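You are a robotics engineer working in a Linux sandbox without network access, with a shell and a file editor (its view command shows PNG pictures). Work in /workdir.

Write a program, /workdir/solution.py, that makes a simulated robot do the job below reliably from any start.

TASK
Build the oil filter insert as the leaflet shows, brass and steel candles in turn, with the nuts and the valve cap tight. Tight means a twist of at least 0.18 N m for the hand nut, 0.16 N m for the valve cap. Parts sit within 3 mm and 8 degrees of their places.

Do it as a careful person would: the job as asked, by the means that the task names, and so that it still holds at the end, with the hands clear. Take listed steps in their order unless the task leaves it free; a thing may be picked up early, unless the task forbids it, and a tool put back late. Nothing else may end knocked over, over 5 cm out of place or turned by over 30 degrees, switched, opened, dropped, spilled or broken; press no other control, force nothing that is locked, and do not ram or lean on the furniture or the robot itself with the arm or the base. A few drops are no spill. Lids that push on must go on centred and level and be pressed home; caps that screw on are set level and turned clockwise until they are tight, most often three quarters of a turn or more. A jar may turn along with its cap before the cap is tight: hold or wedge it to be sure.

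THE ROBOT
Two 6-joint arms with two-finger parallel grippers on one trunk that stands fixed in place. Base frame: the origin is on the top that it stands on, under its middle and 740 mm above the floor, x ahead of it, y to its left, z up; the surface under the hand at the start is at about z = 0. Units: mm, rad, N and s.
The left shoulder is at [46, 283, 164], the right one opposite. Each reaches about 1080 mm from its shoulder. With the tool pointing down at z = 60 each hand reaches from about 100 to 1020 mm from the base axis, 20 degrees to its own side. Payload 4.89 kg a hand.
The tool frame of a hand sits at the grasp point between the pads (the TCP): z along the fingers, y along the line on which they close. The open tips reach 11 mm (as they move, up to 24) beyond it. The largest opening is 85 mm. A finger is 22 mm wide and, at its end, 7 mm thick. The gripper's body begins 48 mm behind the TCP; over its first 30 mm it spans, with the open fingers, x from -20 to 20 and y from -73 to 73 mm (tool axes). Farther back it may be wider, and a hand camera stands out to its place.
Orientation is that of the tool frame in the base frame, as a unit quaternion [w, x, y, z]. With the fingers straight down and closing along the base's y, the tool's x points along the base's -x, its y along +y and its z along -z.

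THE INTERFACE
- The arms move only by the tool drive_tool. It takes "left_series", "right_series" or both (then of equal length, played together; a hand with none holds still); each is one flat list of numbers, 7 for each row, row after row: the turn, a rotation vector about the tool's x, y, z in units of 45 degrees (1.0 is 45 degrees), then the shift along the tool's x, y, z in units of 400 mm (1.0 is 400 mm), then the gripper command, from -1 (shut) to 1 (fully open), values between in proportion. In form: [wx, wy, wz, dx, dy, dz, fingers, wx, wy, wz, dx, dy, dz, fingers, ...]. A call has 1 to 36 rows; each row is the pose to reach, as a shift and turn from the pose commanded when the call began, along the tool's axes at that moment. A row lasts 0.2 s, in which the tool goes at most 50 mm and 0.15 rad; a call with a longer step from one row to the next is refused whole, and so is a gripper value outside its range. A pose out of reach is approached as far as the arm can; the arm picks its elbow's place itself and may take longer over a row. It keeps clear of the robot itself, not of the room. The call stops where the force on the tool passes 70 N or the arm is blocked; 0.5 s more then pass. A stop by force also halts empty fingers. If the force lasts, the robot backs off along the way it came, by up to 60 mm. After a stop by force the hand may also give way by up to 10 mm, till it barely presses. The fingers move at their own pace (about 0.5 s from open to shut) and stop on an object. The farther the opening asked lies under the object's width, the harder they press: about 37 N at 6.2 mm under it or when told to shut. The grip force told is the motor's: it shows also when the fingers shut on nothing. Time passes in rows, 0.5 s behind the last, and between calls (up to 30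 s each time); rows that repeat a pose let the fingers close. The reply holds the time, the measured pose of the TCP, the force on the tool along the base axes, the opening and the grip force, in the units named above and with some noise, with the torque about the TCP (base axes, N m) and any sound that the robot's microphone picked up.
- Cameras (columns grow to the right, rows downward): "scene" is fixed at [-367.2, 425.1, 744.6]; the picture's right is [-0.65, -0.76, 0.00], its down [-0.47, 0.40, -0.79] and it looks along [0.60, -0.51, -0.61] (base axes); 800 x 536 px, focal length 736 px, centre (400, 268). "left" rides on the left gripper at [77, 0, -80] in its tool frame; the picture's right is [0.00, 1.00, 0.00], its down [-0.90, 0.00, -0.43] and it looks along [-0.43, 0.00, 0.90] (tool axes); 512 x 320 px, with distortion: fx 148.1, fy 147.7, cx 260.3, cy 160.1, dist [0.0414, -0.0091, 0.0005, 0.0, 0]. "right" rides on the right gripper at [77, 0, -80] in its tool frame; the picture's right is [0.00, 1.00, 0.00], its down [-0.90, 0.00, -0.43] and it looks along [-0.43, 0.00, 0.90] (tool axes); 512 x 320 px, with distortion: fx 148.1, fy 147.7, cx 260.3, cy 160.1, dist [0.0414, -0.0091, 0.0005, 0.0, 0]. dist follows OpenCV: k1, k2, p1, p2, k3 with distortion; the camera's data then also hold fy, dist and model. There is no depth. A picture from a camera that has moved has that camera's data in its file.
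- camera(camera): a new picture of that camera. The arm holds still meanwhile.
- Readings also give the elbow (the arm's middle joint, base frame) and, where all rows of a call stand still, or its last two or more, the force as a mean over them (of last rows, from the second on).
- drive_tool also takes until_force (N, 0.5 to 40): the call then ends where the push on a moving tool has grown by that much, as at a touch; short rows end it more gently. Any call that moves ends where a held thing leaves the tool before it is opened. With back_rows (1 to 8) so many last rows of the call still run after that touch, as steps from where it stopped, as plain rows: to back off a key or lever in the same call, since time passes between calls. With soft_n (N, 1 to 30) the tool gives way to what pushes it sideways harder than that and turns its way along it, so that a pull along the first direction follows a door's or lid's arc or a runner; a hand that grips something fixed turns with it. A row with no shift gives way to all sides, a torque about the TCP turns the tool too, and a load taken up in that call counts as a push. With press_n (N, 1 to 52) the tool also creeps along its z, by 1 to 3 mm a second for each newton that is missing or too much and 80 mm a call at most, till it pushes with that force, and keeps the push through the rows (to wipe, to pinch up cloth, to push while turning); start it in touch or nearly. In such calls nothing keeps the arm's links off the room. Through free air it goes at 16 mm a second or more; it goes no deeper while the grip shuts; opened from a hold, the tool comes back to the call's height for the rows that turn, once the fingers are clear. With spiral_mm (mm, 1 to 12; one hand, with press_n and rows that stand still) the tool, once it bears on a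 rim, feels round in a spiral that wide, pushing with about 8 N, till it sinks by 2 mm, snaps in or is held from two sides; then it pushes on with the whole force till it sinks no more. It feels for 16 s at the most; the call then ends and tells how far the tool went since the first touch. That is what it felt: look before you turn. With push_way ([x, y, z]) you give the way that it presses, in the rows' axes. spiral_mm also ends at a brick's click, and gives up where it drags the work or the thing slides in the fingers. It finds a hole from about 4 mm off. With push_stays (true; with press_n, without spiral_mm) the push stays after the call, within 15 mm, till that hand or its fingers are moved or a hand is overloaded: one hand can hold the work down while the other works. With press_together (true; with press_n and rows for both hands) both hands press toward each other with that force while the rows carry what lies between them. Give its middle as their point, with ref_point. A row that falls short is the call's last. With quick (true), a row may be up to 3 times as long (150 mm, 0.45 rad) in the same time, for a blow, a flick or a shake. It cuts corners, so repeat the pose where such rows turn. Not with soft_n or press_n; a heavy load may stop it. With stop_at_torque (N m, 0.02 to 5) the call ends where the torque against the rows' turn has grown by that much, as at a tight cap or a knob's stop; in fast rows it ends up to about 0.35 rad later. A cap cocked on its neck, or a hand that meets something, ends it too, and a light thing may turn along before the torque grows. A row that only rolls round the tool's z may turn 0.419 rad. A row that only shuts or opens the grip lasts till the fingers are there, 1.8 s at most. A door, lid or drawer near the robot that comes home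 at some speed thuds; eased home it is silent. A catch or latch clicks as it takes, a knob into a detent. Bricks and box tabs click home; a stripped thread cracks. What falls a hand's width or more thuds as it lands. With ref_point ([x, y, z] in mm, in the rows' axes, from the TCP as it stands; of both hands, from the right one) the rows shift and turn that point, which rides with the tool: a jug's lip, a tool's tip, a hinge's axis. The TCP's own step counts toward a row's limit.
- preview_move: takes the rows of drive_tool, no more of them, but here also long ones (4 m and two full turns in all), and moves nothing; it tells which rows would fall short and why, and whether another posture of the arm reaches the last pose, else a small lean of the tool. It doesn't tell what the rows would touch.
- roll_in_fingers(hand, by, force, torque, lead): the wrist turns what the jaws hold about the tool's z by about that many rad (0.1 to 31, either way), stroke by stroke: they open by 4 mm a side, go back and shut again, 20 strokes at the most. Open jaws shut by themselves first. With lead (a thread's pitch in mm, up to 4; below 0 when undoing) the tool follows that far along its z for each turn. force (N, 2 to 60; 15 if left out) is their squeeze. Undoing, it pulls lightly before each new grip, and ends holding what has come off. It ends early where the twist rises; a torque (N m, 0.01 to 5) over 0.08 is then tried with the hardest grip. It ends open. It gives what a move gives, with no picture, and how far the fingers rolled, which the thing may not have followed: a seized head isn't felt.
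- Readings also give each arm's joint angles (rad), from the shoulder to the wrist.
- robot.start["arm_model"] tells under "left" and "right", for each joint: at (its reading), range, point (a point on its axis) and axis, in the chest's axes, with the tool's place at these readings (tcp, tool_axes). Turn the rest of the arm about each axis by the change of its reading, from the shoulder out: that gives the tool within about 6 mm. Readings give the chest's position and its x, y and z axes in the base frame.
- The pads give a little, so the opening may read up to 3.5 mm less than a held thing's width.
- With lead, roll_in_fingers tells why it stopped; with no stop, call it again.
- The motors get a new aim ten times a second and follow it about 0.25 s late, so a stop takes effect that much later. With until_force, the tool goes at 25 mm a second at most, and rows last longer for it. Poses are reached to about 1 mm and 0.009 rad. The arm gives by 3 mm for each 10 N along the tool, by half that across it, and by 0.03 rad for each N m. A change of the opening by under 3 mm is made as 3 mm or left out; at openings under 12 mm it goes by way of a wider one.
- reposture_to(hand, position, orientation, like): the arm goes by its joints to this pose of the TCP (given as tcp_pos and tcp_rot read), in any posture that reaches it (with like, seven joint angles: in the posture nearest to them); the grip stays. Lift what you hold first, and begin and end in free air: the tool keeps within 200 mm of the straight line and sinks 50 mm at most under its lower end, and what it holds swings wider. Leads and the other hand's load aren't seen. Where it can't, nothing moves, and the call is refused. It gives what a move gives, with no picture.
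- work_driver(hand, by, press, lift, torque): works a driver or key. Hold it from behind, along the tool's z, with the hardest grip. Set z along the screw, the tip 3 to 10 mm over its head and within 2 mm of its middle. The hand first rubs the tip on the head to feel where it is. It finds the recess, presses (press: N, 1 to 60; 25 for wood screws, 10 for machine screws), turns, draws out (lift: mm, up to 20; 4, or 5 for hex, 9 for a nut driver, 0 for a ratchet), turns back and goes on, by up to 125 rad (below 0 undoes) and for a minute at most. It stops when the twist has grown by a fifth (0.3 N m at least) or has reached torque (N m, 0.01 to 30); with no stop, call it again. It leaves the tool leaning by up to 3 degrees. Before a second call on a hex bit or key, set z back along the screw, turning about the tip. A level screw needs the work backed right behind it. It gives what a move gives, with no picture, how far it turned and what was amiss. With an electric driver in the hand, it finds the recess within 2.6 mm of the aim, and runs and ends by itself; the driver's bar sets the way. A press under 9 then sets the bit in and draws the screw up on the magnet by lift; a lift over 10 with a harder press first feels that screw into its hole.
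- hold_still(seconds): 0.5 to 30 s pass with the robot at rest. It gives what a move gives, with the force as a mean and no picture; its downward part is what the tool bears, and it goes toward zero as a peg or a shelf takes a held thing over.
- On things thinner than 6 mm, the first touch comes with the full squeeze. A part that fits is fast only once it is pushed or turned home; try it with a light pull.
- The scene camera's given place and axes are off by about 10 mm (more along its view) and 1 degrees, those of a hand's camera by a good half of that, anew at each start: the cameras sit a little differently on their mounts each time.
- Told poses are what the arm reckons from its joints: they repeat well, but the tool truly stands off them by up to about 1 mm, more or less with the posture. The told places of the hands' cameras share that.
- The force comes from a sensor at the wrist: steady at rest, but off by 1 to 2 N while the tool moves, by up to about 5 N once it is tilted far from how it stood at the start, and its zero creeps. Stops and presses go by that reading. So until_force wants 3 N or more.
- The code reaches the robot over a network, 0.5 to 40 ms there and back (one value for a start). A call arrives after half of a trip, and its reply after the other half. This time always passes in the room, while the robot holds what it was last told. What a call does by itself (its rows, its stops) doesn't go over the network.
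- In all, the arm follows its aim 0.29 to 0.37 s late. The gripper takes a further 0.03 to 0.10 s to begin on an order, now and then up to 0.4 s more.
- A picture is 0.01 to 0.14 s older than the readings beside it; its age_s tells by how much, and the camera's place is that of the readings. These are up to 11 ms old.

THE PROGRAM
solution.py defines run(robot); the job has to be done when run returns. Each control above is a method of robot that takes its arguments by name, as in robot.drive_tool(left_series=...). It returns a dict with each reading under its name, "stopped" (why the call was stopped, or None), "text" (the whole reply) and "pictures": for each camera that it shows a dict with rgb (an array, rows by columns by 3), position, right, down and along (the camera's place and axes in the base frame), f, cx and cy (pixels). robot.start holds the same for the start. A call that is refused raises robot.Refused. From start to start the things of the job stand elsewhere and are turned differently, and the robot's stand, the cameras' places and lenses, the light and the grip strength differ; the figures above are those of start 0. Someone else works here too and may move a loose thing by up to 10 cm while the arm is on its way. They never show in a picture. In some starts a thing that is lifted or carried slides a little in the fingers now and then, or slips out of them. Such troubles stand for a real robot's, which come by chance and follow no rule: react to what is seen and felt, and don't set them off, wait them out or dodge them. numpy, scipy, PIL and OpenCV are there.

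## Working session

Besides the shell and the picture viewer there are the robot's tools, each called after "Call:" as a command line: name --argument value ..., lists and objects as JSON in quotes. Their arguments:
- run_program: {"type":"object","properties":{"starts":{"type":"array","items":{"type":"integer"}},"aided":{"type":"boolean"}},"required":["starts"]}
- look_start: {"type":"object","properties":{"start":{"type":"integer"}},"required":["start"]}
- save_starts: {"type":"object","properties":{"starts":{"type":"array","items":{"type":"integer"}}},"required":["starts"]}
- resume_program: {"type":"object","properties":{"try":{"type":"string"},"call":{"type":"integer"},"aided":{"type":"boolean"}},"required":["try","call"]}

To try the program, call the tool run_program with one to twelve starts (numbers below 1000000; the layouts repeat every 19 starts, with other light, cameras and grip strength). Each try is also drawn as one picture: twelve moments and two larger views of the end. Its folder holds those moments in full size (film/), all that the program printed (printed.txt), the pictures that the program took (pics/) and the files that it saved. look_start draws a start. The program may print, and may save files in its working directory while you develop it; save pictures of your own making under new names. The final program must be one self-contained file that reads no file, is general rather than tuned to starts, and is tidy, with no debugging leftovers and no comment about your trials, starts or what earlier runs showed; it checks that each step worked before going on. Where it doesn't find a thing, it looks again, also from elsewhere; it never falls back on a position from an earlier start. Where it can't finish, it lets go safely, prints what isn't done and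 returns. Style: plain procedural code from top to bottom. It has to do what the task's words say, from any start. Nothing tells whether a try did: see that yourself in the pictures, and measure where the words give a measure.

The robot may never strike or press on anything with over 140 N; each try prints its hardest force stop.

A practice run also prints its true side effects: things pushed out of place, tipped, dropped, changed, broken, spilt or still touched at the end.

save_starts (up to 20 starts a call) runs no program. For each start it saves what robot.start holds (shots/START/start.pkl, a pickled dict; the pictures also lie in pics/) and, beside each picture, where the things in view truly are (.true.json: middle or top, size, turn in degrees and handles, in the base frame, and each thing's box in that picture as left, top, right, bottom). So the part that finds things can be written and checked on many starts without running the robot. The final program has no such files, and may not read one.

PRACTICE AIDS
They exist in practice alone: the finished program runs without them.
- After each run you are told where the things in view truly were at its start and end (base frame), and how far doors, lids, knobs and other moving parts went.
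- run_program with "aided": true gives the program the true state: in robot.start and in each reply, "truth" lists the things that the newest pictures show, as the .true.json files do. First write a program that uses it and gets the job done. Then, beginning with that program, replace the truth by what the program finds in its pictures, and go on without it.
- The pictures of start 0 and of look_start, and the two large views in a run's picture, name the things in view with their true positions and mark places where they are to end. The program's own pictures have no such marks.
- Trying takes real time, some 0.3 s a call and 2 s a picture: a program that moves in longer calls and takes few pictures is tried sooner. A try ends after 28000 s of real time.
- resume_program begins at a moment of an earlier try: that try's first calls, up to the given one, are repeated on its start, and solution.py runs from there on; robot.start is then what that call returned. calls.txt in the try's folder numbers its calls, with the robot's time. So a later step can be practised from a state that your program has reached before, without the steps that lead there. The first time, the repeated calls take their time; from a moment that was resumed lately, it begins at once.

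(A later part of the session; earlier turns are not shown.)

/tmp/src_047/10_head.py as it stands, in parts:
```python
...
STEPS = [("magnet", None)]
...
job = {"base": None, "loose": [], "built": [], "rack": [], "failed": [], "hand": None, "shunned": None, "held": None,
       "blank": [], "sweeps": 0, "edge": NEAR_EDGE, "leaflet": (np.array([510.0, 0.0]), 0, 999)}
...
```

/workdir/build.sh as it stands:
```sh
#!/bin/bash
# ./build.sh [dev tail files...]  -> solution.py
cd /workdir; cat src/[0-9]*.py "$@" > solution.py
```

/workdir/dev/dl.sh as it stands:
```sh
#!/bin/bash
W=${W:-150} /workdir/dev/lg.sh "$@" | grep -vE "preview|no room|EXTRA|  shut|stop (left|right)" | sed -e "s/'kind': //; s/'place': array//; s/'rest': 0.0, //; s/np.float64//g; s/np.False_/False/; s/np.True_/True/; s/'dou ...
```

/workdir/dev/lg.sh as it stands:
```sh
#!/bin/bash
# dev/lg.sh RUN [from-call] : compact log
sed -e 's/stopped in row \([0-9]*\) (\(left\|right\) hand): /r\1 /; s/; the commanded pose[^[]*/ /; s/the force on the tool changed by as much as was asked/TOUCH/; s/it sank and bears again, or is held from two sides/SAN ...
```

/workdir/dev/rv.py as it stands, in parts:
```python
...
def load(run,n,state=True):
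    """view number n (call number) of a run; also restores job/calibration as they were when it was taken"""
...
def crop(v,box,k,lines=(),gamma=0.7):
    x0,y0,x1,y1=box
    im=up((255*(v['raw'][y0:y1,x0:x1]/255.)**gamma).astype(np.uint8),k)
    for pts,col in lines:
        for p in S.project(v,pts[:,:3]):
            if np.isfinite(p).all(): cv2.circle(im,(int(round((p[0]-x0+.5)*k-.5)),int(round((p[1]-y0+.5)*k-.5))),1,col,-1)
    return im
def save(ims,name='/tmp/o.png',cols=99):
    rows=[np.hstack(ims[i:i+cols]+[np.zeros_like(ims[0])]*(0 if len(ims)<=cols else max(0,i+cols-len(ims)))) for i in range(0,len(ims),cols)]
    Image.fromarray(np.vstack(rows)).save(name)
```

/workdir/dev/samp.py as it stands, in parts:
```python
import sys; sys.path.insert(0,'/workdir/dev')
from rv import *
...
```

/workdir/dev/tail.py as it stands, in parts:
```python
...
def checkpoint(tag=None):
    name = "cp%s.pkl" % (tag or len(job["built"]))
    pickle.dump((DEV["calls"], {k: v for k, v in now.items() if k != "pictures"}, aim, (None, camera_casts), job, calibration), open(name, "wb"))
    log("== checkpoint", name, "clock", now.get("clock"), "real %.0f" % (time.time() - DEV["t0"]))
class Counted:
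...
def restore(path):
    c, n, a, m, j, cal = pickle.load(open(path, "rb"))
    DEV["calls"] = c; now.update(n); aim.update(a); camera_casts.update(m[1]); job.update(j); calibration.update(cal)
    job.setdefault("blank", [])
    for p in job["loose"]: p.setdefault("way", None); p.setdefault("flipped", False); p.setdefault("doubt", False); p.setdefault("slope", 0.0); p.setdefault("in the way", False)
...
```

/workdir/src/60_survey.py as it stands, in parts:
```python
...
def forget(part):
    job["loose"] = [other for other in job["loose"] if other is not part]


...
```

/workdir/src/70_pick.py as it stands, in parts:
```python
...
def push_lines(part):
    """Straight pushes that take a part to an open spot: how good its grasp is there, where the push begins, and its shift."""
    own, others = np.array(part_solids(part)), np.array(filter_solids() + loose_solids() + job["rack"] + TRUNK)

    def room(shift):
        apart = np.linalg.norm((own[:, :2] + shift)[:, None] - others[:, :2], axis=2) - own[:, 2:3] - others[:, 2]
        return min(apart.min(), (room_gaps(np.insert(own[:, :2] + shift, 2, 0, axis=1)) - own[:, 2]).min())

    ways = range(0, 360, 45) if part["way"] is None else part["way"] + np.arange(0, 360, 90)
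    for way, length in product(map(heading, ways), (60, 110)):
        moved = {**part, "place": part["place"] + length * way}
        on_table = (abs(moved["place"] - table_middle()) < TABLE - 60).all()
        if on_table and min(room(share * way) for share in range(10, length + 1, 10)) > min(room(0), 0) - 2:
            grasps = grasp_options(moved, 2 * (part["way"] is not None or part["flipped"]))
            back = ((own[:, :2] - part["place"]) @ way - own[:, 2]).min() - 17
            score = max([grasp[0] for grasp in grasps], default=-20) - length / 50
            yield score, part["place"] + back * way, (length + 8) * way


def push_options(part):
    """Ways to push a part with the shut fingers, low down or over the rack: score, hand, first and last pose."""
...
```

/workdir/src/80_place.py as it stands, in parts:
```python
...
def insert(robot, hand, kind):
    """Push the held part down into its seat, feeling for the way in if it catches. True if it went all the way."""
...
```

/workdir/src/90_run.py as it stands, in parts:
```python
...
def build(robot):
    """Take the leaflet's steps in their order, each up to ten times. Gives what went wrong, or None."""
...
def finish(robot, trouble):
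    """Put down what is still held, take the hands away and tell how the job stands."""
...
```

```bash
cd /workdir; for s in 10 11 13 15; do echo == $s; dev/dl.sh 049_start$s | grep -E "INJECT|DROP|NO GRASP|NO SPOT|NUDGE|SHIFT|set down|CRASH|seated|PLACE F|PICK F|UNSEAT|GONE" | cut -c1-130; done
```

```text
== 10
[95] seated magnet [ 180.12 -120.43 10. ] 0.82
[109] INJECT brass candle [(array([211., -93., 72.]), 41, 0)]
[111] DROPPED
[148] set down {'brass candle', ([180., 40.]), 'way': None, 'slope': 0.0, 'flipped': False, , 'in
[170] seated brass candle [170.3 -65.41 10. ] 0.91
[184] INJECT brass candle [(array([ 199., -285., 11.]), 166, 90)]
[186] DROPPED
[230] seated brass candle [ 137.52 -156.36 10. ] 0.81
[242] set down {'brass candle', ([180., 40.]), 'way': (37.02), 'slope': 0.0, 'flipped': False
[270] set down {'brass candle', ([ 340., -120.]), 'way': None, 'slope': 0.0, 'flipped': False, , 
[292] seated brass candle [ 232.97 -139.59 10. ] 0.86
[306] INJECT steel candle [(array([157., -97., 72.]), 33, 0)]
[308] DROPPED
[345] set down {'steel candle', ([ 340., -120.]), 'way': None, 'slope': 0.0, 'flipped': False, , 
[367] seated steel candle [137.46 -84.01 10. ] 0.65
[381] INJECT steel candle [(array([ 186., -160., 72.]), 40, 0)]
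[383] DROPPED
[420] set down {'steel candle', ([ 340., -140.]), 'way': None, 'slope': 0.0, 'flipped': False, , 
[442] seated steel candle [ 170.61 -175.15 10. ] 0.70
[457] INJECT steel candle [(array([ 149., -136., 72.]), 35, 0)]
[459] DROPPED
[498] set down {'steel candle', ([ 340., -140.]), 'way': None, 'slope': 0.0, 'flipped': False, , 
[520] seated steel candle [ 232.64 -101.53 10. ] 0.76
[534] INJECT spacer [(array([271., -35., 9.]), 125, 90)]
[536] DROPPED
[580] seated spacer [208.17 -72.44 22. ] 0.88
[594] INJECT spacer [(array([192., -57., 31.]), 65, 90)]
[596] DROPPED
[635] set down {'spacer', ([ 340., -140.]), 'way': None, 'slope': 0.0, 'flipped': False, , 'in th
[656] seated spacer [ 123.45 -120.75 22. ] 0.69
[667] set down {'spacer', ([ 340., -140.]), 'way': None, 'slope': 0.0, 'flipped': False, , 'in th
[684] INJECT spacer [(array([306., -83., 9.]), 132, 90)]
[686] DROPPED
[721] set down {'spacer', ([ 340., -140.]), 'way': None, 'slope': 0.0, 'flipped': False, , 'in th
[742] seated spacer [ 208.25 -168.17 22. ] 0.63
== 11
[91] INJECT magnet [(array([ 383., -200., 13.]), 160, 90)]
[93] DROPPED
[105] GONE {'steel candle', ([ 401.25, -139.87]), 'rest': (0.0), 'way': None, 'slope': (0.0), 'flipped': Fal
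[141] NO GRASP ['magnet']
[142] NUDGE right [ 349.9 -152.72 43.02 22.96 25. 0. ] [ 433. -236.49 43.02 22.96 25. 0. ]
[183] set down {'magnet', ([ 460., -300.]), 'way': None, 'slope': 0.0, 'flipped': False, , 'in th
[205] seated magnet [284.04 -73.68 10. ] 0.71
[219] INJECT brass candle [(array([407., -18., 11.]), 135, 90)]
[221] DROPPED
[264] seated brass candle [233.93 -49.24 10. ] 0.88
[283] seated brass candle [ 287.59 -129.89 10. ] 0.91
[296] set down {'brass candle', ([440., 300.]), 'way': (61.97), 'slope': 0.0, 'flipped': Fals
[322] set down {'brass candle', ([440., 300.]), 'way': None, 'slope': 0.0, 'flipped': False, , 'i
[344] seated brass candle [331.77 -42.43 10. ] 0.93
[363] seated steel candle [230.79 -87.51 10. ] 0.74
[377] INJECT steel candle [(array([ 370., -194., 11.]), 147, 90), (array([ 466., -245., 11.]), 249, 90)]
[379] DROPPED
[391] GONE {'washer', ([ 466.45, -102.36]), 'rest': (14.0), 'way': None, 'slope': (0.0), 'flipped': False, '
[441] set down {'steel candle', ([ 460., -300.]), 'way': None, 'slope': 0.0, 'flipped': False, , 
[463] seated steel candle [ 322.61 -114.13 10. ] 0.79
[466] PICK FAILED False 34.30
[498] PICK FAILED False 34.30
[533] PICK FAILED True 0.00
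[560] NO GRASP ['steel candle']
[562] NUDGE left [ 462.08 -218.89 28.3 -47.67 0. 0. ] [ 459. -286.82 28.3 -47.67 0. 0. ]
[604] set down {'steel candle', ([ 460., -280.]), 'way': (-119.00), 'slope': 0.0, 'flipped': 
[631] set down {'steel candle', ([ 460., -280.]), 'way': None, 'slope': 0.0, 'flipped': False, , 
[653] seated steel candle [299.76 -20.08 10. ] 0.69
[667] INJECT spacer [(array([ 342., -105., 61.]), 66, 0)]
[669] DROPPED
[706] set down {'spacer', ([ 400., -220.]), 'way': None, 'slope': 0.0, 'flipped': False, , 'in th
[727] seated spacer [261.02 -23.5 22. ] 0.96
[745] seated spacer [ 251.6 -119.4 22. ] 0.96
[764] seated spacer [340.55 -79.62 22. ] 0.87
== 13
[90] INJECT magnet [(array([ 378., -114., 13.]), 196, 90)]
[92] DROPPED
[127] PICK FAILED True 0.00
[167] set down {'magnet', ([ 380., -180.]), 'way': (287.44), 'slope': 0.0, 'flipped': False, '
[193] set down {'magnet', ([ 380., -180.]), 'way': None, 'slope': 0.0, 'flipped': False, , 'in th
[215] seated magnet [319.25 72.48 10. ] 0.77
[234] seated brass candle [305.8 126.69 10. ] 0.83
[249] INJECT brass candle [(array([203., 143., 11.]), 136, 90)]
[251] DROPPED
[295] seated brass candle [279.3 33.87 10. ] 0.87
[307] set down {'brass candle', ([380., 300.]), 'way': (302.34), 'slope': 0.0, 'flipped': Fal
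[333] set down {'brass candle', ([380., 280.]), 'way': None, 'slope': 0.0, 'flipped': False, , 'i
[355] seated brass candle [373.47 57.36 10. ] 0.96
[374] seated steel candle [274.15 105.27 10. ] 0.79
[388] INJECT steel candle [(array([337., 54., 33.]), 26, 90)]
[390] DROPPED
[414] NO GRASP ['steel candle']
[414] SHIFT brass candle [279.36 33.73] ('brass candle', 160)
[427] set down {'brass candle', ([380., 280.]), 'way': None, 'slope': 0.0, 'flipped': False, , 'i
[444] set down {'steel candle', ([180., -40.]), 'way': (-89.13), 'slope': 0.0, 'flipped': Fals
[466] seated brass candle [279.21 33.67 10. ] 0.84
[497] seated steel candle [313.67 16.7 10. ] 0.89
[508] set down {'steel candle', ([180., -40.]), 'way': None, 'slope': 0.0, 'flipped': False, , 'i
[530] seated steel candle [370.64 95.42 10. ] 0.87
[548] seated spacer [344.9 122.54 22. ] 0.96
[562] INJECT spacer [(array([352., -35., 9.]), 112, 90)]
[564] DROPPED
[606] seated spacer [263.59 68.72 22. ] 0.68
[618] set down {'spacer', ([380., 220.]), 'way': None, 'slope': 0.0, 'flipped': False, , 'in the 
[635] INJECT spacer [(array([ 231., -117., 9.]), 209, 90)]
[637] DROPPED
[685] set down {'spacer', ([240., -60.]), 'way': None, 'slope': 0.0, 'flipped': False, , 'in the 
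[706] seated spacer [351.03 26.21 22. ] 0.94
== 15
[91] INJECT magnet [(array([ 314., -142., 57.]), 24, 0)]
[93] DROPPED
[125] PICK FAILED True 0.00
[166] set down {'magnet', ([420., 260.]), 'way': None, 'slope': 0.0, 'flipped': False, , 'in the 
[188] seated magnet [ 337.21 -147.63 10. ] 0.80
[207] seated brass candle [ 379.67 -111.13 10. ] 0.83
[221] INJECT brass candle [(array([ 361., -307., 11.]), 161, 90)]
[223] DROPPED
[267] seated brass candle [ 283.36 -129.22 10. ] 0.77
[278] set down {'brass candle', ([ 440., -300.]), 'way': None, 'slope': 0.0, 'flipped': False, , 
[301] seated brass candle [ 346.09 -203.03 10. ] 0.88
[320] seated steel candle [345.52 -92.87 10. ] 0.64
[334] INJECT steel candle [(array([ 427., -161., 11.]), 92, 90)]
[336] DROPPED
[380] seated steel candle [ 285. -167.62 10. ] 0.77
[380] NO GRASP ['steel candle']
[381] NUDGE left [457.12 -95.65 43.02 -40.61 25. 0. ] [ 421.07 -208. 43.02 -40.61 25. 0. ]
[399] GONE {'washer', ([ 467. , -166.41]), 'rest': (14.0), 'way': None, 'slope': (0.0), 'flipped': False, 'd
[435] set down {'steel candle', ([ 440., -300.]), 'way': (-91.97), 'slope': 0.0, 'flipped': F
[462] set down {'steel candle', ([ 440., -300.]), 'way': None, 'slope': 0.0, 'flipped': False, , 
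[484] seated steel candle [ 379.35 -183.63 10. ] 0.83
[499] INJECT spacer [(array([ 316., -184., 61.]), 41, 1)]
[501] DROPPED
[539] set down {'spacer', ([ 440., -300.]), 'way': None, 'slope': 0.0, 'flipped': False, , 'in th
[553] PLACE FAILED 17.60 [ 391.9 -146.9 237.8]
[558] set down {'spacer', ([ 440., -300.]), 'way': None, 'slope': 0.0, 'flipped': False, , 'in th
[579] seated spacer [ 391.71 -147.61 22. ] 0.86
[593] INJECT spacer [(array([ 391., -299., 39.]), 160, 0)]
[595] DROPPED
[607] GONE {'washer', ([ 466.93, -111.36]), 'rest': (14.0), 'way': None, 'slope': (0.0), 'flipped': False, '
[625] seated spacer [ 307.62 -100.21 22. ] 0.83
[639] INJECT spacer [(array([ 311., -168., 61.]), 32, 0)]
[641] DROPPED
[678] set down {'spacer', ([ 440., -300.]), 'way': None, 'slope': 0.0, 'flipped': False, , 'in th
[699] seated spacer [ 308.68 -196.32 22. ] 0.95
```

```bash
cd /workdir; cat runs/049_start10/printed.txt | tail -5; for s in 10 11 12 13 14 15; do echo == $s; grep -c "left the tool" runs/049_start$s/log.txt; grep -E "heard" runs/049_start$s/log.txt | cut -c1-60 | tr '\n' ' '; echo; done
```

```text
The filter insert is built; its nuts and cap are tight.
== 10
0
[106] EXTRA {'heard': 'thud'} [181] EXTRA {'heard': 'thud'} [303] EXTRA {'heard': 'thud'} [378] EXTRA {'heard': 'thud'} [454] EXTRA {'heard': 'thud'} [681] EXTRA {'heard': 'thud'} 
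== 11
1
[88] EXTRA {'heard': 'thud'} [216] EXTRA {'heard': 'thud'} [374] EXTRA {'heard': 'thud'} [664] EXTRA {'heard': 'thud'} 
== 12
0
[107] EXTRA {'heard': 'thud'} [166] EXTRA {'heard': 'thud'} 
== 13
0
[87] EXTRA {'heard': 'thud'} [246] EXTRA {'heard': 'thud'} [385] EXTRA {'heard': 'thud'} [559] EXTRA {'heard': 'thud'} [632] EXTRA {'heard': 'thud'} 
== 14
3
[125] EXTRA {'heard': 'thud'} [326] EXTRA {'heard': 'thud'} [603] EXTRA {'heard': 'thud'} [676] EXTRA {'heard': 'thud, thud'} [920] EXTRA {'heard': 'thud'} [997] EXTRA {'heard': 'thud'} [1065] EXTRA {'heard': 'thud'} 
== 15
1
[88] EXTRA {'heard': 'thud'} [218] EXTRA {'heard': 'thud, thud'} [331] EXTRA {'heard': 'thud'} [496] EXTRA {'heard': 'thud'} [590] EXTRA {'heard': 'thud'} [636] EXTRA {'heard': 'thud'} 
```

```bash
cd /workdir; cat dev/rv.py; cat > /tmp/t_n.py <<'E'
import sys, pickle, time
sys.path.insert(0,'/workdir/dev')
src=''.join(open(f).read() for f in sorted(__import__('glob').glob('/workdir/src/[0-9]*.py')))+open('/workdir/dev/tail.py').read()
src=src.replace("(60, 110)):", sys.argv[1]+"):")
exec(src)
log=lambda *a: print(*a)
restore('/workdir/runs/049_start12/cp3.pkl')
print(job['base'])
for p in job['loose']: print(p['kind'],p['place'],p['way'])
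part=[p for p in job['loose'] if p['kind']=='brass candle'][0]
forget(part)
t=time.time()
print(list(push_lines(part)))
for o in sorted(push_options(part),key=lambda o:-o[0])[:6]: print(o)
print(time.time()-t)
E
cd /tmp; python3 t_n.py "(20, 60, 110)"
```

```text
import sys,pickle,glob,re,os; sys.path.insert(0,'/workdir')
import numpy as np, cv2, solution as S
from PIL import Image
np.set_printoptions(precision=2,suppress=True,linewidth=170)
up=lambda a,k:cv2.resize(np.ascontiguousarray(a),None,fx=k,fy=k,interpolation=cv2.INTER_CUBIC)
LAST={}
def load(run,n,state=True):
    """view number n (call number) of a run; also restores job/calibration as they were when it was taken"""
    d=glob.glob(f'/workdir/runs/{run}*')[0]
    v,c,job,cal=pickle.load(open(f'{d}/v{n:04d}.pkl','rb'))
    if 'raw' not in v:
        ns=sorted(int(os.path.basename(p)[1:5]) for p in glob.glob(d+'/v*.pkl'))
        ps=[p for p in sorted(glob.glob(d+'/pics/*.png')) if not os.path.basename(p).startswith('000_')]
        v['raw']=np.array(Image.open(ps[ns.index(n)]).convert('RGB'))
    rgb=v['raw'].astype(np.float32)
    if state: S.job.update(job); S.calibration.update(cal)
    for p in S.job['loose']: p.setdefault('rest',S.KINDS[p['kind']]['rest']); p.setdefault('way',None); p.setdefault('flipped',False); p.setdefault('doubt',False); p.setdefault('slope',0.0); p.setdefault('in the way',False)
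    if LAST.get('run')!=run:
        LAST['run']=run
        for h in S.SIDE: S.camera_casts[h].clear()
        for p in sorted(glob.glob(d+'/v*.pkl'))[:19]:
            w=pickle.load(open(p,'rb'))[0]
            if 'raw' in w: S.mask_gripper(w,(320,512)); S.develop(w,w['raw'].astype(np.float32))
    S.mask_gripper(v,(320,512)); S.develop(v,rgb)
    return v
def crop(v,box,k,lines=(),gamma=0.7):
    x0,y0,x1,y1=box
    im=up((255*(v['raw'][y0:y1,x0:x1]/255.)**gamma).astype(np.uint8),k)
    for pts,col in lines:
        for p in S.project(v,pts[:,:3]):
            if np.isfinite(p).all(): cv2.circle(im,(int(round((p[0]-x0+.5)*k-.5)),int(round((p[1]-y0+.5)*k-.5))),1,col,-1)
    return im
def save(ims,name='/tmp/o.png',cols=99):
    rows=[np.hstack(ims[i:i+cols]+[np.zeros_like(ims[0])]*(0 if len(ims)<=cols else max(0,i+cols-len(ims)))) for i in range(0,len(ims),cols)]
    Image.fromarray(np.vstack(rows)).save(name)
[ 326.11 -136.53   10.41]
plate [ 242.85 -441.66] None
poppet [504.51  14.31] None
spacer [402.3  197.98] None
nut [286.01  75.92] None
nut [349.54 161.72] None
cap [142.91 298.02] None
spacer [340.48  65.59] None
spacer [409.39  65.89] None
nut [134.58 197.4 ] None
spring [508.76  61.81] None
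steel candle [ 239.89 -275.8 ] None
steel candle [ 305.08 -253.51] None
steel candle [ 344.9  -295.15] None
washer [ 466.46 -104.3 ] None
washer [ 472.52 -214.24] None
washer [ 472.55 -157.92] NoneTraceback (most recent call last):
  File "/tmp/t_n.py", line 10, in <module>
    part=[p for p in job['loose'] if p['kind']=='brass candle'][0]
         ~~~~~~~~~~~~~~~~~~~~~~~~~~~~~~~~~~~~~~~~~~~~~~~~~~~~~~^^^
IndexError: list index out of range
```

```bash
cd /workdir; cat src/40_parts.py
```

```text
# ---------------------------------------------------------------- finding the loose parts

def part_outline(kind, foot, axes, view):
    """The edges of a round part whose foot is here and whose axis is the third of the axes."""
    shape, axis = KINDS[kind], axes[:, 2]
    toward = axes.T @ (eye(view)[0] - foot)
    away, bearing = np.hypot(*toward[:2]), np.arctan2(toward[1], toward[0])
    aslant = away > 2 * shape["radius"]
    under = "under" in shape and toward[2] < shape["face"] / 2 + 0.6 * away
    lines, weights = [], []
    for k, (height, radius, side) in enumerate(shape["edges"] + shape.get("under", ())):
        count = int(14 + 1.6 * radius)
        facing = np.cos(np.arange(count) * 2 * np.pi / count - bearing)
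        lines.append(circle(foot + height * axis, radius, count, axes))
        if under != (k >= len(shape["edges"])):
            weights.append(np.zeros(count))
        elif (height - toward[2] if under else toward[2] - height) > 0.3 * away:
            weights.append((side * facing >= 0.3 * abs(side)) * (1.0 if height > 2 or under else 0.5) * (aslant or side < 1))
        else:
            weights.append((facing >= 0.3) * float(radius > shape["radius"] - 2.8))
    heights = np.arange(3, shape["face"] - 2, 3.0)[:, None]
    flank = np.arccos(shape["radius"] / max(away, shape["radius"]))
    for angle in (bearing - flank, bearing + flank):
        rim = foot + shape["radius"] * axes[:, :2] @ (np.cos(angle), np.sin(angle))
        lines.append(np.hstack([rim + heights * axis, np.tile(axis, (len(heights), 1))]))
        weights.append(np.full(len(heights), 0.7 * aslant))
    return np.vstack(lines), np.concatenate(weights)


def plate_outline(foot, axes):
    """The top plate's rim, its nine holes and the mouth of its neck; the first axis points to a stud hole."""
    face = foot + PLATE * axes[:, 2]
    lines = [circle(face, RIM, 100, axes), circle(foot + KINDS["plate"]["height"] * axes[:, 2], 8.45, 24, axes)]
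    for degrees in range(0, 360, 40):
        lines.append(circle(face + RING * axes[:, :2] @ heading(degrees), TIP_HOLE if degrees % 120 else STUD_HOLE, 16, axes))
    line = np.vstack(lines)
    return line, np.ones(len(line))


def spun(yaw):
    return Rotation.from_euler("z", yaw, degrees=True).as_matrix()


def is_short(kind):
    return KINDS[kind]["height"] < 30


def is_long(kind):
    return KINDS[kind]["height"] > 50


def loose_part(kind, place, rest, way=None, flipped=False, slope=0.0):
    """A part that rests at this place and height. If it lies or leans, way and slope lead from its foot to its top.

    Which way up a short part is, and whether a long one lies flat, can be told only from close by; till then it is in doubt.
    """
    doubt = kind != "washer" and rest == 0 and (is_short(kind) or way is not None)
    return {"kind": kind, "place": place, "rest": rest, "way": way, "slope": slope, "flipped": flipped, "doubt": doubt,
            "in the way": False}


def is_propped(part):
    """Whether a long part has fallen on or against something."""
    return is_long(part["kind"]) and part["rest"] != 0


def part_pose(part):
    """A loose part's foot and axes."""
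    shape, spot = KINDS[part["kind"]], np.r_[part["place"], part["rest"]]
    if part["flipped"]:
        return spot + (0, 0, shape["face"]), np.diag([1.0, -1, -1])
    if part["way"] is None:
        return spot, np.eye(3)
    axes = Rotation.from_euler("ZY", (part["way"], 90 - part["slope"]), degrees=True).as_matrix()
    return spot + (0, 0, shape["radius"]) - shape["face"] / 2 * axes[:, 2], axes


def fit_loose(views, part, solids=(), reaches=(2.5, 2, 1.5, 1.2)):
    """The part as the views show it near where it is thought to be, and the support of its outline."""
    def moved(change):
        return {**part, "place": part["place"] + change[:2], "way": part["way"] + change[2] if lying else None,
                "slope": part["slope"] + change[3], "rest": part["rest"] + change[4]}

    lying = part["way"] is not None
    free = lying and is_propped(part) and len(views) > 1
    change, support = fit(views, lambda change, view: part_outline(part["kind"], *part_pose(moved(change)), view),
                          np.zeros(5), (5, 5, 8 * lying, 8 * free, 5 * free), reaches, solids)
    return moved(change), support


def fit_attitude(views, part, solids):
    """The part standing, upside down or lying, whichever suits these close views best, and the support of its outline."""
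    kind = part["kind"]
    attitudes = [(None, False), (None, "under" in KINDS[kind])]
    attitudes += [(way, False) for way in range(0, 360, 20) if kind != "washer"]
    places = [part["place"]] + [part["place"] + 8 * heading(degrees) for degrees in range(0, 360, 60)]
    fits = [fit_loose(views, loose_part(kind, place, part["rest"], *attitude), solids, (4, 3, 2, 1.5, 1.2))
            for attitude, place in product(attitudes, places)]
    log("  attitude", kind, np.array([s for _, s in fits[:14]]).reshape(2, 7).max(1), np.array([(p["way"], s) for p, s in sorted(fits[14:], key=lambda f: -f[1])[:3]]).ravel())
    return max(fits, key=lambda found: found[1])


def nearest_views(views, place):
    """The few views that show this spot of the table best."""
    def distance(view):
        spot = np.r_[place, 20]
        return np.linalg.norm(eye(view)[0] - spot) + 999 * (1 - sample(view["free"], project(view, spot[None]))[0])

    return sorted(views, key=distance)[:5]


def standing_maps(level, kind, rest):
    """For each cell: how well the edges, and how well the colours, suit a part of this kind standing there.

    level gives the top-down maps for a height.
    """
    shape = KINDS[kind]
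    radius, face = shape["radius"], level(shape["face"] + rest)
    edges = np.mean([ring_score(face, r) for r in shape["rings"]], 0).clip(0)
    if rest == PLATE_TOP:
        return edges, np.full(edges.shape, 0.5)
    inner = shape["rings"][1] + 1.5 if shape["rings"][1:] else 0
    top = {name: band_mean(face, name, inner, radius - 1.5) for name in ("red", "yellow", "green", "blue", "light")}
    contrast = top["light"] - band_mean(level(0), "light", radius + 6, radius + 20)
    grey = ramp(top["red"] + top["yellow"] + top["green"], 0.7, 0.3)
    colours = ramp(top["blue"], 0.9, 0.5)
    if kind != "plate":
        colours *= ramp(band_mean(level(0), "blue", radius + 6, radius + 20), 0.05, 0.25)
    if kind == "brass candle":
        colours *= ramp(band_mean(level(45), "yellow", 0, 7), 0.2, 0.6)
        colours *= ramp(band_mean(level(75), "yellow", 0, 7), 0.05, 0.2)
    elif kind == "steel candle":
        body = [band_mean(level(45), name, 0, 7) for name in ("red", "yellow", "green", "blue")]
        colours *= grey * ramp(sum(body[:3]), 0.5, 0.2) * ramp(body[3], 1.0, 0.7)
    elif kind == "magnet":
        body = band_mean(level(30), "light", 0, 9) - band_mean(level(0), "light", 25, 45)
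        colours *= grey * ramp(np.minimum(body, contrast), -0.05, -0.3)
    elif kind == "spacer":
        colours *= ramp(top["red"], 0.1, 0.5) * ramp(band_mean(level(45), "red", 0, 6), 0.1, 0.5)
    elif kind == "spring":
        beside = np.maximum(band_mean(face, "yellow", radius + 3, radius + 7), band_mean(level(45), "yellow", 0, 7))
        colours *= ramp(top["yellow"], 0.25, 0.65) * ramp(beside, 0.9, 0.45)
    elif kind == "cap":
        colours *= ramp(top["yellow"] + 0.4 * ramp(contrast, 0.3, 0.7), 0.4, 0.7)
    elif kind == "washer" and rest:
        colours *= ramp(band_mean(face, "wood", 13, 24), 0.02, 0.09) * ramp(top["yellow"] + top["green"], 0.8, 0.4)
    elif kind == "nut":
        colours *= grey * ramp(top["light"] - band_mean(face, "light", 0, 2.5), 0.0, 0.2) * ramp(contrast, -0.7, -0.4)
    elif kind == "poppet":
        solid = band_mean(face, "light", 0, 3) - band_mean(face, "light", 10, 12)
        colours *= grey * ramp(solid, 0.1, 0.45) * ramp(contrast, 0.1, 0.45)
    else:
        colours *= grey
    return edges, colours


def lying_maps(level, kind, rest):
    """For each cell: how well the edges and the colours suit a part of this kind lying there, and along which yaw."""
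    shape, maps = KINDS[kind], level(KINDS[kind]["radius"] + rest)
    spots = make_grid((0, 0), 51, maps["cell"])
    edges, ways = np.zeros((2, *maps["cos"].shape))
    for way in range(0, 180, 5):
        along, aside = abs(spots @ heading(way)) - shape["face"] / 2, abs(spots @ heading(way + 90)) - 1.05 * shape["radius"]
        flanks, ends = np.exp(-0.5 * (aside / 1.3) ** 2) * (along < 0), np.exp(-0.5 * (along / 2) ** 2) * (aside < 0)
        pattern = (0.4 * ends / ends.sum() - 0.7 * flanks / flanks.sum()).astype(np.float32)
        score = cv2.filter2D(np.dstack([maps["cos"], maps["sin"]]) @ heading(2 * way), -1, pattern,
                             borderType=cv2.BORDER_CONSTANT)
        edges, ways = np.maximum(edges, score), np.where(score > edges, way, ways)
    if rest == PLATE_TOP:
        return edges, np.full(edges.shape, 0.5), ways
    body = {name: band_mean(maps, name, 0, shape["radius"] - 2) for name in ("red", "yellow", "green", "blue", "wood")}
    own = {"brass candle": body["yellow"], "spring": body["yellow"], "cap": body["yellow"], "spacer": body["red"]}
    grey = ramp(body["red"] + body["yellow"] + body["green"] + body["wood"], 0.7, 0.3)
    colours = ramp(own[kind], 0.2, 0.5) if kind in own else grey
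    return edges, colours * ramp(body["blue"], 0.9, 0.5) * ramp(band_mean(level(0), "blue", 20, 50), 0.1, 0.4), ways


def sight(views, grid, allowed, wanted):
    """The likeliest spots for each wanted kind, standing or fallen, as parts with a score.

    A short part may also have fallen on the filter's plate.
    """
    level = lru_cache(5)(lambda height: level_maps(views, grid, height))
    on_plate = np.linalg.norm(grid - job["base"][:2], axis=2) < RIM
    on_rack = np.any([np.linalg.norm(grid - spot[:2], axis=2) < 9 for spot in job["rack"]] or [allowed], 0)
    for kind, count in wanted.items():
        shape = KINDS[kind]
        rests = [0.0] + [PLATE_TOP] * (has_plate() and is_short(kind))
        options = [(rest, *standing_maps(level, kind, rest), None) for rest in {shape["rest"], *rests}]
        options += [(rest, *lying_maps(level, kind, rest)) for rest in rests if kind not in ("plate", "washer")]
        for rest, edges, colours, ways in options:
            score = edges * colours * (allowed if rest == 0 else on_plate if rest == PLATE_TOP else on_rack)
            taken = [solid for solid in filter_solids() + loose_solids() if solid[4] > rest]
            for x, y, radius, _, _ in taken + TRUNK + job["rack"] * (kind != "washer"):
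                score[np.hypot(grid[..., 0] - x, grid[..., 1] - y) < radius + shape["radius"] - 4] = 0
            for _ in range(count + 2):
                cell = np.unravel_index(np.argmax(score), score.shape)
                if score[cell] < 0.1:
                    break
                for way in [None] if ways is None else [ways[cell], ways[cell] + 180]:
                    part, support = fit_loose(nearest_views(views, grid[cell]), loose_part(kind, grid[cell], rest, way),
                                              taken, (2, 1.5, 1.2) if way is None else (4, 3, 2, 1.5, 1.2))
                    odds = 0.8 if way is not None and part["doubt"] and is_short(kind) else 1
                    yield part, odds * np.sqrt(score[cell] * colours[cell] * support)
                score[np.linalg.norm(grid - grid[cell], axis=2) < 20] = 0


def overlap(part, other):
    return any(np.hypot(a[0] - b[0], a[1] - b[1]) < a[2] + b[2] - 5 for a in part_solids(part) for b in part_solids(other))


def table_middle():
    return TABLE + (-60, job["edge"])


def detect(views, middle, half):
    """Add the missing parts that the views show in a window of the table; the likeliest sighting claims its spot first.

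    Gives the faint sightings of short parts, the best first.
    """
    grid, faint = make_grid(middle, np.add(half, 45), 1.5), []
    free = room_gaps(np.insert(grid.reshape(-1, 2), 2, 0, axis=1)).reshape(grid.shape[:2]) > 5
    allowed = (abs(grid - middle) <= half).all(2) & free & (abs(grid - table_middle()) < TABLE).all(2)
    sightings, found = sight(views, grid, allowed, missing()), []
    for part, score in sorted(sightings, key=lambda sighting: (sighting[0]["kind"] != "plate", -sighting[1])):
        if part["kind"] not in missing() or any(overlap(part, other) for other in found):
            continue
        if score > SURE and part["rest"] != PLATE_TOP:
            log("   found", part["kind"], part["place"], part["rest"], part["way"], score)
            found.append(part)
            job["loose"].append(part)
        elif score > FAINT and is_short(part["kind"]):
            log("   faint", part["kind"], part["place"], part["rest"], part["way"], score)
            faint.append(part)
    return faint


# ---------------------------------------------------------------- long parts that have fallen on or against something

def clues(view, kind, known):
    """Four maps of a view: where neither the gripper nor a known thing is, and there the kind's colour and the edges' ways."""
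    clear = view["free"].copy()
    for x, y, radius, foot, top in known:
        corners = project(view, np.vstack([circle((x, y, z), radius + 1.5, 12)[:, :3] for z in (foot, top)]))
        cv2.fillConvexPoly(clear, cv2.convexHull(np.clip(corners, -2000, 2000).round().astype(np.int32)), 0)
    shares = colour_shares(view["rgb"].astype(np.float32))
    grey = ramp(shares["red"] + shares["yellow"] + shares["wood"], 0.7, 0.3) * ramp(shares["blue"], 1.1, 0.5)
    colour = {"brass candle": shares["yellow"], "spacer": shares["red"], "steel candle": grey * (1 - shares["green"]),
              "magnet": grey * np.maximum(1 - shares["green"], ramp(shares["light"], -0.2, -0.6))}[kind]
    dx, dy = cv2.Scharr(view["tone"], -1, 1, 0) / 32, cv2.Scharr(view["tone"], -1, 0, 1) / 32
    xx, yy, xy = (dx * dx).sum(2), (dy * dy).sum(2), (dx * dy).sum(2)
    maps = np.dstack([np.ones_like(clear), colour, (xx - yy) / (xx + yy + 50), 2 * xy / (xx + yy + 50)])
    return cv2.GaussianBlur((maps * clear[..., None]).astype(np.float32), (0, 0), 0.8)


def likeness(views, maps, kind, middles, axes):
    """For each of many poses of a long part: how well its body shows its colour and its flanks lie on edges."""
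    spine = middles[:, None] + np.linspace(-0.4, 0.4, 5)[:, None] * KINDS[kind]["face"] * axes[:, None]
    colour, edges = np.zeros((2, len(middles), 2))
    for view, clue in zip(views, maps):
        aside = np.cross(axes, eye(view)[0] - middles)[:, None]
        aside *= KINDS[kind]["radius"] / np.linalg.norm(aside, axis=2, keepdims=True)
        left, right = project(view, spine + aside), project(view, spine - aside)
        twice = 2 * np.arctan2((left - right)[..., 1], (left - right)[..., 0])
        colour += sample(clue, (left + right) / 2)[..., :2].sum(1)
        flanks = sample(clue, left) + sample(clue, right)
        edges += np.dstack([flanks[..., 0], flanks[..., 2] * np.cos(twice) + flanks[..., 3] * np.sin(twice)]).sum(1) / 2
    return colour[:, 1] / (colour[:, 0] + len(views)) * (0.1 + edges[:, 1] / (edges[:, 0] + len(views)))


def guess_poses(views, kind, middle, half, known):
    """The likeliest poses of a long part in a window of the table, in any attitude: the best of many guesses, refined."""
    def lowest(axes):
        return shape["radius"] * np.hypot(*axes[:, :2].T) + shape["face"] / 2 * abs(axes[:, 2])

    shape, chance = KINDS[kind], np.random.default_rng(job["sweeps"])
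    maps = [clues(view, kind, known[1:] + TRUNK) for view in views]
    places = middle + chance.uniform(-half, half, (30000, 2))
    ways, slopes = chance.uniform(0, 360, 30000), chance.uniform(-30, 120, 30000).clip(0, 90)
    axes = Rotation.from_euler("ZY", np.column_stack([ways, -slopes]), degrees=True).apply((1, 0, 0))
    # At first each guess has its lower end on the table or on the base.
    on_base = np.linalg.norm(places - shape["face"] / 2 * axes[:, :2] - job["base"][:2], axis=1) < RIM
    middles = np.column_stack([places, DECK * on_base + lowest(axes)])
    for noise in (5, 3, 2, 1, 0):
        order = np.argsort(-likeness(views, maps, kind, middles, axes))
        best = order[np.sort(np.unique(middles[order] // 10, axis=0, return_index=True)[1])[:10 + 60 * noise]]
        middles, axes = (np.repeat(array[best], 50 if noise else 1, axis=0) for array in (middles, axes))
        middles, axes = middles + chance.normal(0, noise, middles.shape), axes + chance.normal(0, noise / 30, axes.shape)
        axes /= np.linalg.norm(axes, axis=1, keepdims=True)
        middles[:, 2] = np.maximum(middles[:, 2], lowest(axes))
    return [loose_part(kind, at[:2], at[2] - shape["radius"], np.degrees(np.arctan2(y, x)), False, np.degrees(np.arcsin(z)))
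            for at, (x, y, z) in zip(middles, axes)]


def end_for_end(part):
    return {**part, "way": part["way"] + 180, "slope": -part["slope"]}


def fit_fallen(views, kind, middle, half, known):
    """The long part in a window of the table whose outline suits the views best, and the support of that outline.

    known are the filter's base and the other things that stand there, as upright cylinders.
    """
    def possible(found):
        return found["rest"] > -3 and all(np.hypot(*(found["place"] - other[:2])) > other[2] for other in known[1:])

    def best_fit(guesses):
        fits = [fit_loose(views, guess, known, reaches) for guess in guesses for reaches in ((4, 3, 2, 1.2), (2, 1.5, 1.2))]
        return max(((found, support * possible(found)) for found, support in fits), key=lambda pair: pair[1])

    part, support = best_fit(guess_poses(views, kind, middle, half, known))
    for _ in range(2):
        axis, ends = part_pose(part)[1][:, 2], [part, end_for_end(part)]
        part, support = best_fit([{**end, "place": end["place"] + shift * axis[:2], "rest": end["rest"] + shift * axis[2]}
                                  for end in ends if has_top(kind) or end["slope"] >= 0 for shift in (-12, -6, 0, 6, 12)])
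    foot, axes = part_pose(part)
    if axes[2, 2] > 0.997:
        return loose_part(kind, part["place"], foot[2] * (foot[2] > 4)), support
    if part["rest"] < 2.5 and abs(part["slope"]) < 4:
        return loose_part(kind, part["place"], 0.0, part["way"]), support
    return part, support
```

```bash
cd /tmp; sed -i "s/^part=.*/part=loose_part('brass candle',np.array([444.3,-132.5]),0.0,104.0)/; /^for p in job/d" t_n.py; python3 t_n.py "(20, 60, 110)"; cd /workdir; ls runs/049_start12/v0*.pkl | tail -5; python3 - <<'E'
import sys; sys.path.insert(0,'dev')
from rv import *
import glob
ns=[int(p[-8:-4]) for p in sorted(glob.glob('runs/049_start12/v0*.pkl'))[-4:]]
save([crop(load('049_start12',n),(100,0,420,240),2) for n in ns],cols=2)
E
```

```text
[ 326.11 -136.53   10.41]
[(np.float64(-3.267776755035721), array([ 472.44, -125.48]), array([-27.17,  -6.77]))]
(np.float64(-6.517776755035724), 'left', array([ 472.44, -125.48,   41.3 , -176.69,    0.  ,    0.  ]), array([ 445.27, -132.26,   41.3 , -176.69,    0.  ,    0.  ]))
(np.float64(-7.575510527942903), 'left', array([ 480.11, -132.31,   43.02,  -41.69,   25.  ,    0.  ]), array([ 452.94, -139.09,   43.02,  -41.69,   25.  ,    0.  ]))
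(np.float64(-7.575510527942903), 'right', array([ 482.07, -121.92,   43.02,   20.32,   25.  ,    0.  ]), array([ 454.9 , -128.69,   43.02,   20.32,   25.  ,    0.  ]))
(np.float64(-8.025510527942902), 'left', array([ 473.03, -135.74,   43.02,  -86.69,   25.  ,    0.  ]), array([ 445.86, -142.51,   43.02,  -86.69,   25.  ,    0.  ]))
(np.float64(-8.025510527942902), 'left', array([ 482.69, -124.89,   43.02,    3.31,   25.  ,    0.  ]), array([ 455.52, -131.67,   43.02,    3.31,   25.  ,    0.  ]))
(np.float64(-8.025510527942902), 'right', array([ 481.77, -129.77,   43.02,  -24.68,   25.  ,    0.  ]), array([ 454.6 , -136.55,   43.02,  -24.68,   25.  ,    0.  ]))
1.5003666877746582
runs/049_start12/v0414.pkl
runs/049_start12/v0418.pkl
runs/049_start12/v0421.pkl
runs/049_start12/v0424.pkl
runs/049_start12/v0427.pkl
```

View /tmp/o.png

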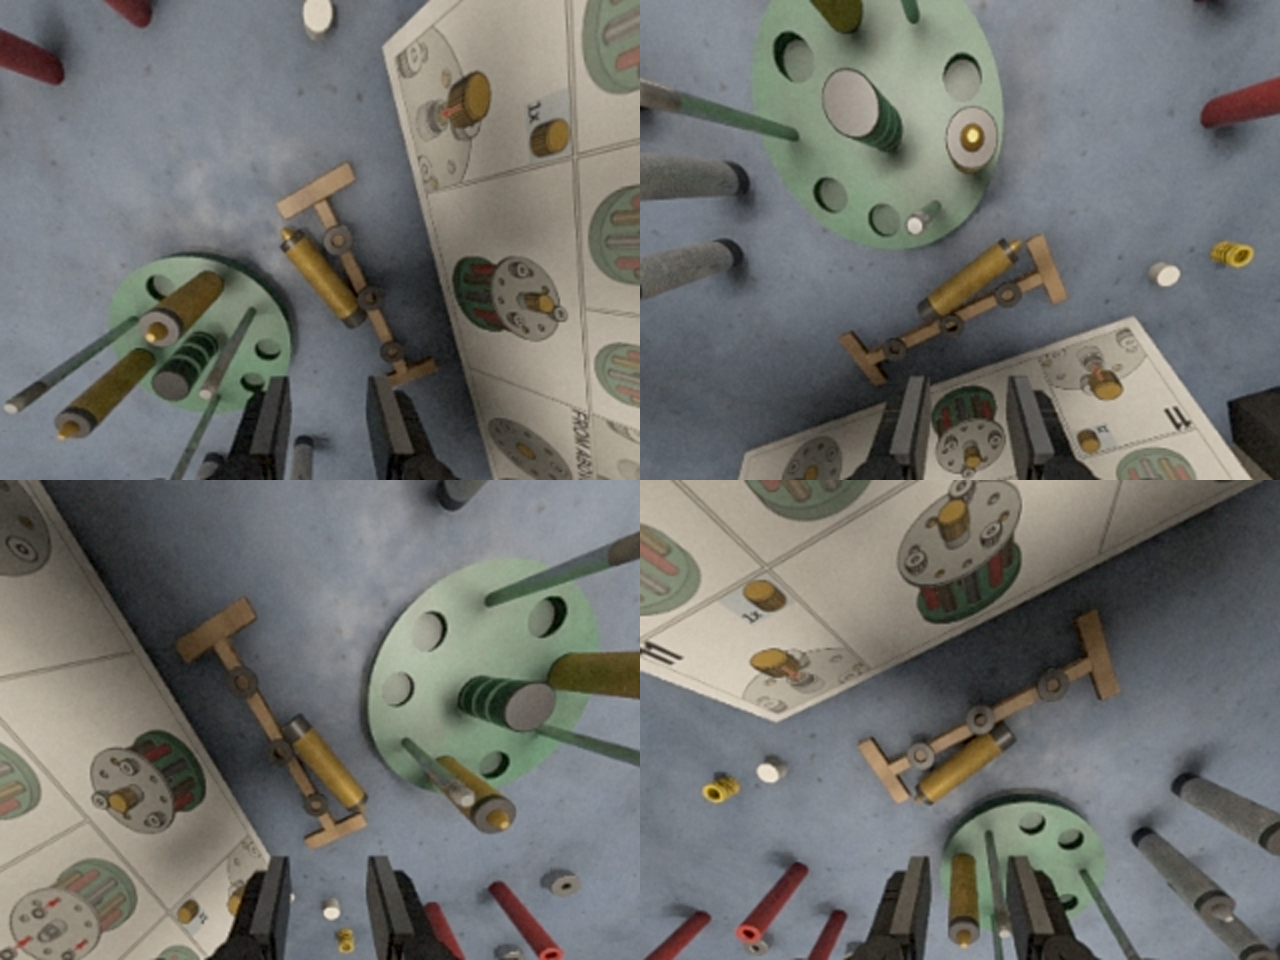

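```bash
cd /workdir; sed -i 's/product(map(heading, ways), (60, 110))/product(map(heading, ways), (20, 60, 110))/' src/70_pick.py; cat dev/again.py | head -20; sed -n 425,430p runs/049_start12/calls.txt | cut -c1-150
```

```text
import glob, re
def resume_drop(robot, cases):
    """cases: run -> (call of the view taken after the drop, steps to reach)"""
    for run, (call, steps) in cases.items():
        d = "/workdir/runs/" + run
        clock = float([l.split()[1] for l in open(d + "/calls.txt") if l.startswith("%d " % call)][0])
        if abs(clock - robot.start["clock"]) < 0.3: break
    else: raise RuntimeError("unknown moment %s" % robot.start["clock"])
    cp = max((c for c in glob.glob(d + "/cp*.pkl") if pickle.load(open(c, "rb"))[0] <= call), key=lambda c: pickle.load(open(c, "rb"))[0])
    restore(cp); v, c, j, cal = pickle.load(open(d + "/v%04d.pkl" % call, "rb")); job.update(j); DEV["calls"] = call
    if run == "029_start16": calibration["left"][:3] += CAMERA_AXES.T @ (3.6, 0, 1.8)
    robot = Counted(robot); now.update(robot.hold_still(seconds=0.5))
    for hand in SIDE: aim[hand]["width"] = now[hand + "_width"]; adopt_readings(hand)
    del STEPS[steps:]
    try:
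        look_again(robot, v["tool"][0][:2]); finish(robot, build(robot))
    except Exception: log("CRASH", traceback.format_exc()); raise
    checkpoint("end")
425 603.2 s preview_move
426 606.4 s drive_tool
427 606.4 s camera
428 618.0 s drive_tool
```

```bash
cd /workdir; cat > dev/x.py <<'E'
del STEPS[5:]
def run(robot):
    restore("/workdir/runs/049_start12/cp3.pkl"); job["blank"] = []
    robot = Counted(robot)
    try: finish(robot, build(robot))
    except Exception: log("CRASH", traceback.format_exc()); raise
    checkpoint("end")
E
./build.sh dev/tail.py dev/x.py; python3 -c "import pickle; print(pickle.load(open('runs/049_start12/cp3.pkl','rb'))[0])"
```

```text
427
```

Call:
resume_program --try "049_start12" --call 427

```text
start 12: the program ran to its end; ended at 889 s after 173 calls; force stops 0; side effects: none; picture: runs/050_start12/film.png
truly, at the start (base frame, mm): filter base middle [326.0, -136.0, 63.0], turned -80.0 degrees; magnet core middle [434.0, -371.0, 35.0], turned -179.0 degrees; brass filter candle middle [144.0, -33.0, 50.0], turned -90.0 degrees; steel filter candle middle [240.0, -275.0, 50.0], turned -92.0 degrees; brass filter candle middle [310.0, 7.0, 50.0], turned -110.0 degrees; steel filter candle middle [345.0, -295.0, 50.0], turned -94.0 degrees; brass filter candle middle [396.0, -7.0, 50.0], turned -97.0 degrees; steel filter candle middle [305.0, -253.0, 50.0], turned -91.0 degrees; spacer tube middle [410.0, 66.0, 39.0], turned -88.0 degrees; thick washer middle [466.0, -104.0, 16.0], turned -87.0 degrees; spacer tube middle [341.0, 66.0, 39.0], turned -66.0 degrees; thick washer middle [469.0, -159.0, 16.0], turned -87.0 degrees; spacer tube middle [402.0, 198.0, 39.0], turned -70.0 degrees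; thick washer middle [472.0, -214.0, 16.0], turned -87.0 degrees; filter top plate middle [242.0, -441.0, 17.0], turned 65.0 degrees; valve poppet middle [505.0, 15.0, 8.0], turned -140.0 degrees
truly, at the end (base frame, mm): filter base middle [326.0, -136.0, 63.0], turned -80.0 degrees; magnet core middle [326.0, -136.0, 45.0], turned 141.0 degrees; brass filter candle middle [271.0, -127.0, 60.0], turned -9.0 degrees; steel filter candle middle [240.0, -275.0, 50.0], turned -92.0 degrees; brass filter candle middle [362.0, -93.0, 60.0], turned -104.0 degrees; steel filter candle middle [326.0, -81.0, 60.0], turned -38.0 degrees; brass filter candle middle [346.0, -189.0, 60.0], turned 127.0 degrees; steel filter candle middle [305.0, -253.0, 50.0], turned -91.0 degrees; spacer tube middle [410.0, 66.0, 39.0], turned -88.0 degrees; thick washer middle [466.0, -104.0, 16.0], turned -87.0 degrees; spacer tube middle [341.0, 66.0, 39.0], turned -66.0 degrees; thick washer middle [473.0, -158.0, 16.0], turned -90.0 degrees; spacer tube middle [402.0, 198.0, 39.0], turned -70.0 degrees; thick washer middle [472.0, -214.0, 16.0], turned -87.0 degrees; filter top plate middle [242.0, -441.0, 17.0], turned 65.0 degrees; valve poppet middle [505.0, 15.0, 8.0], turned -140.0 degrees
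The filter insert is built; its nuts and cap are tight.
```

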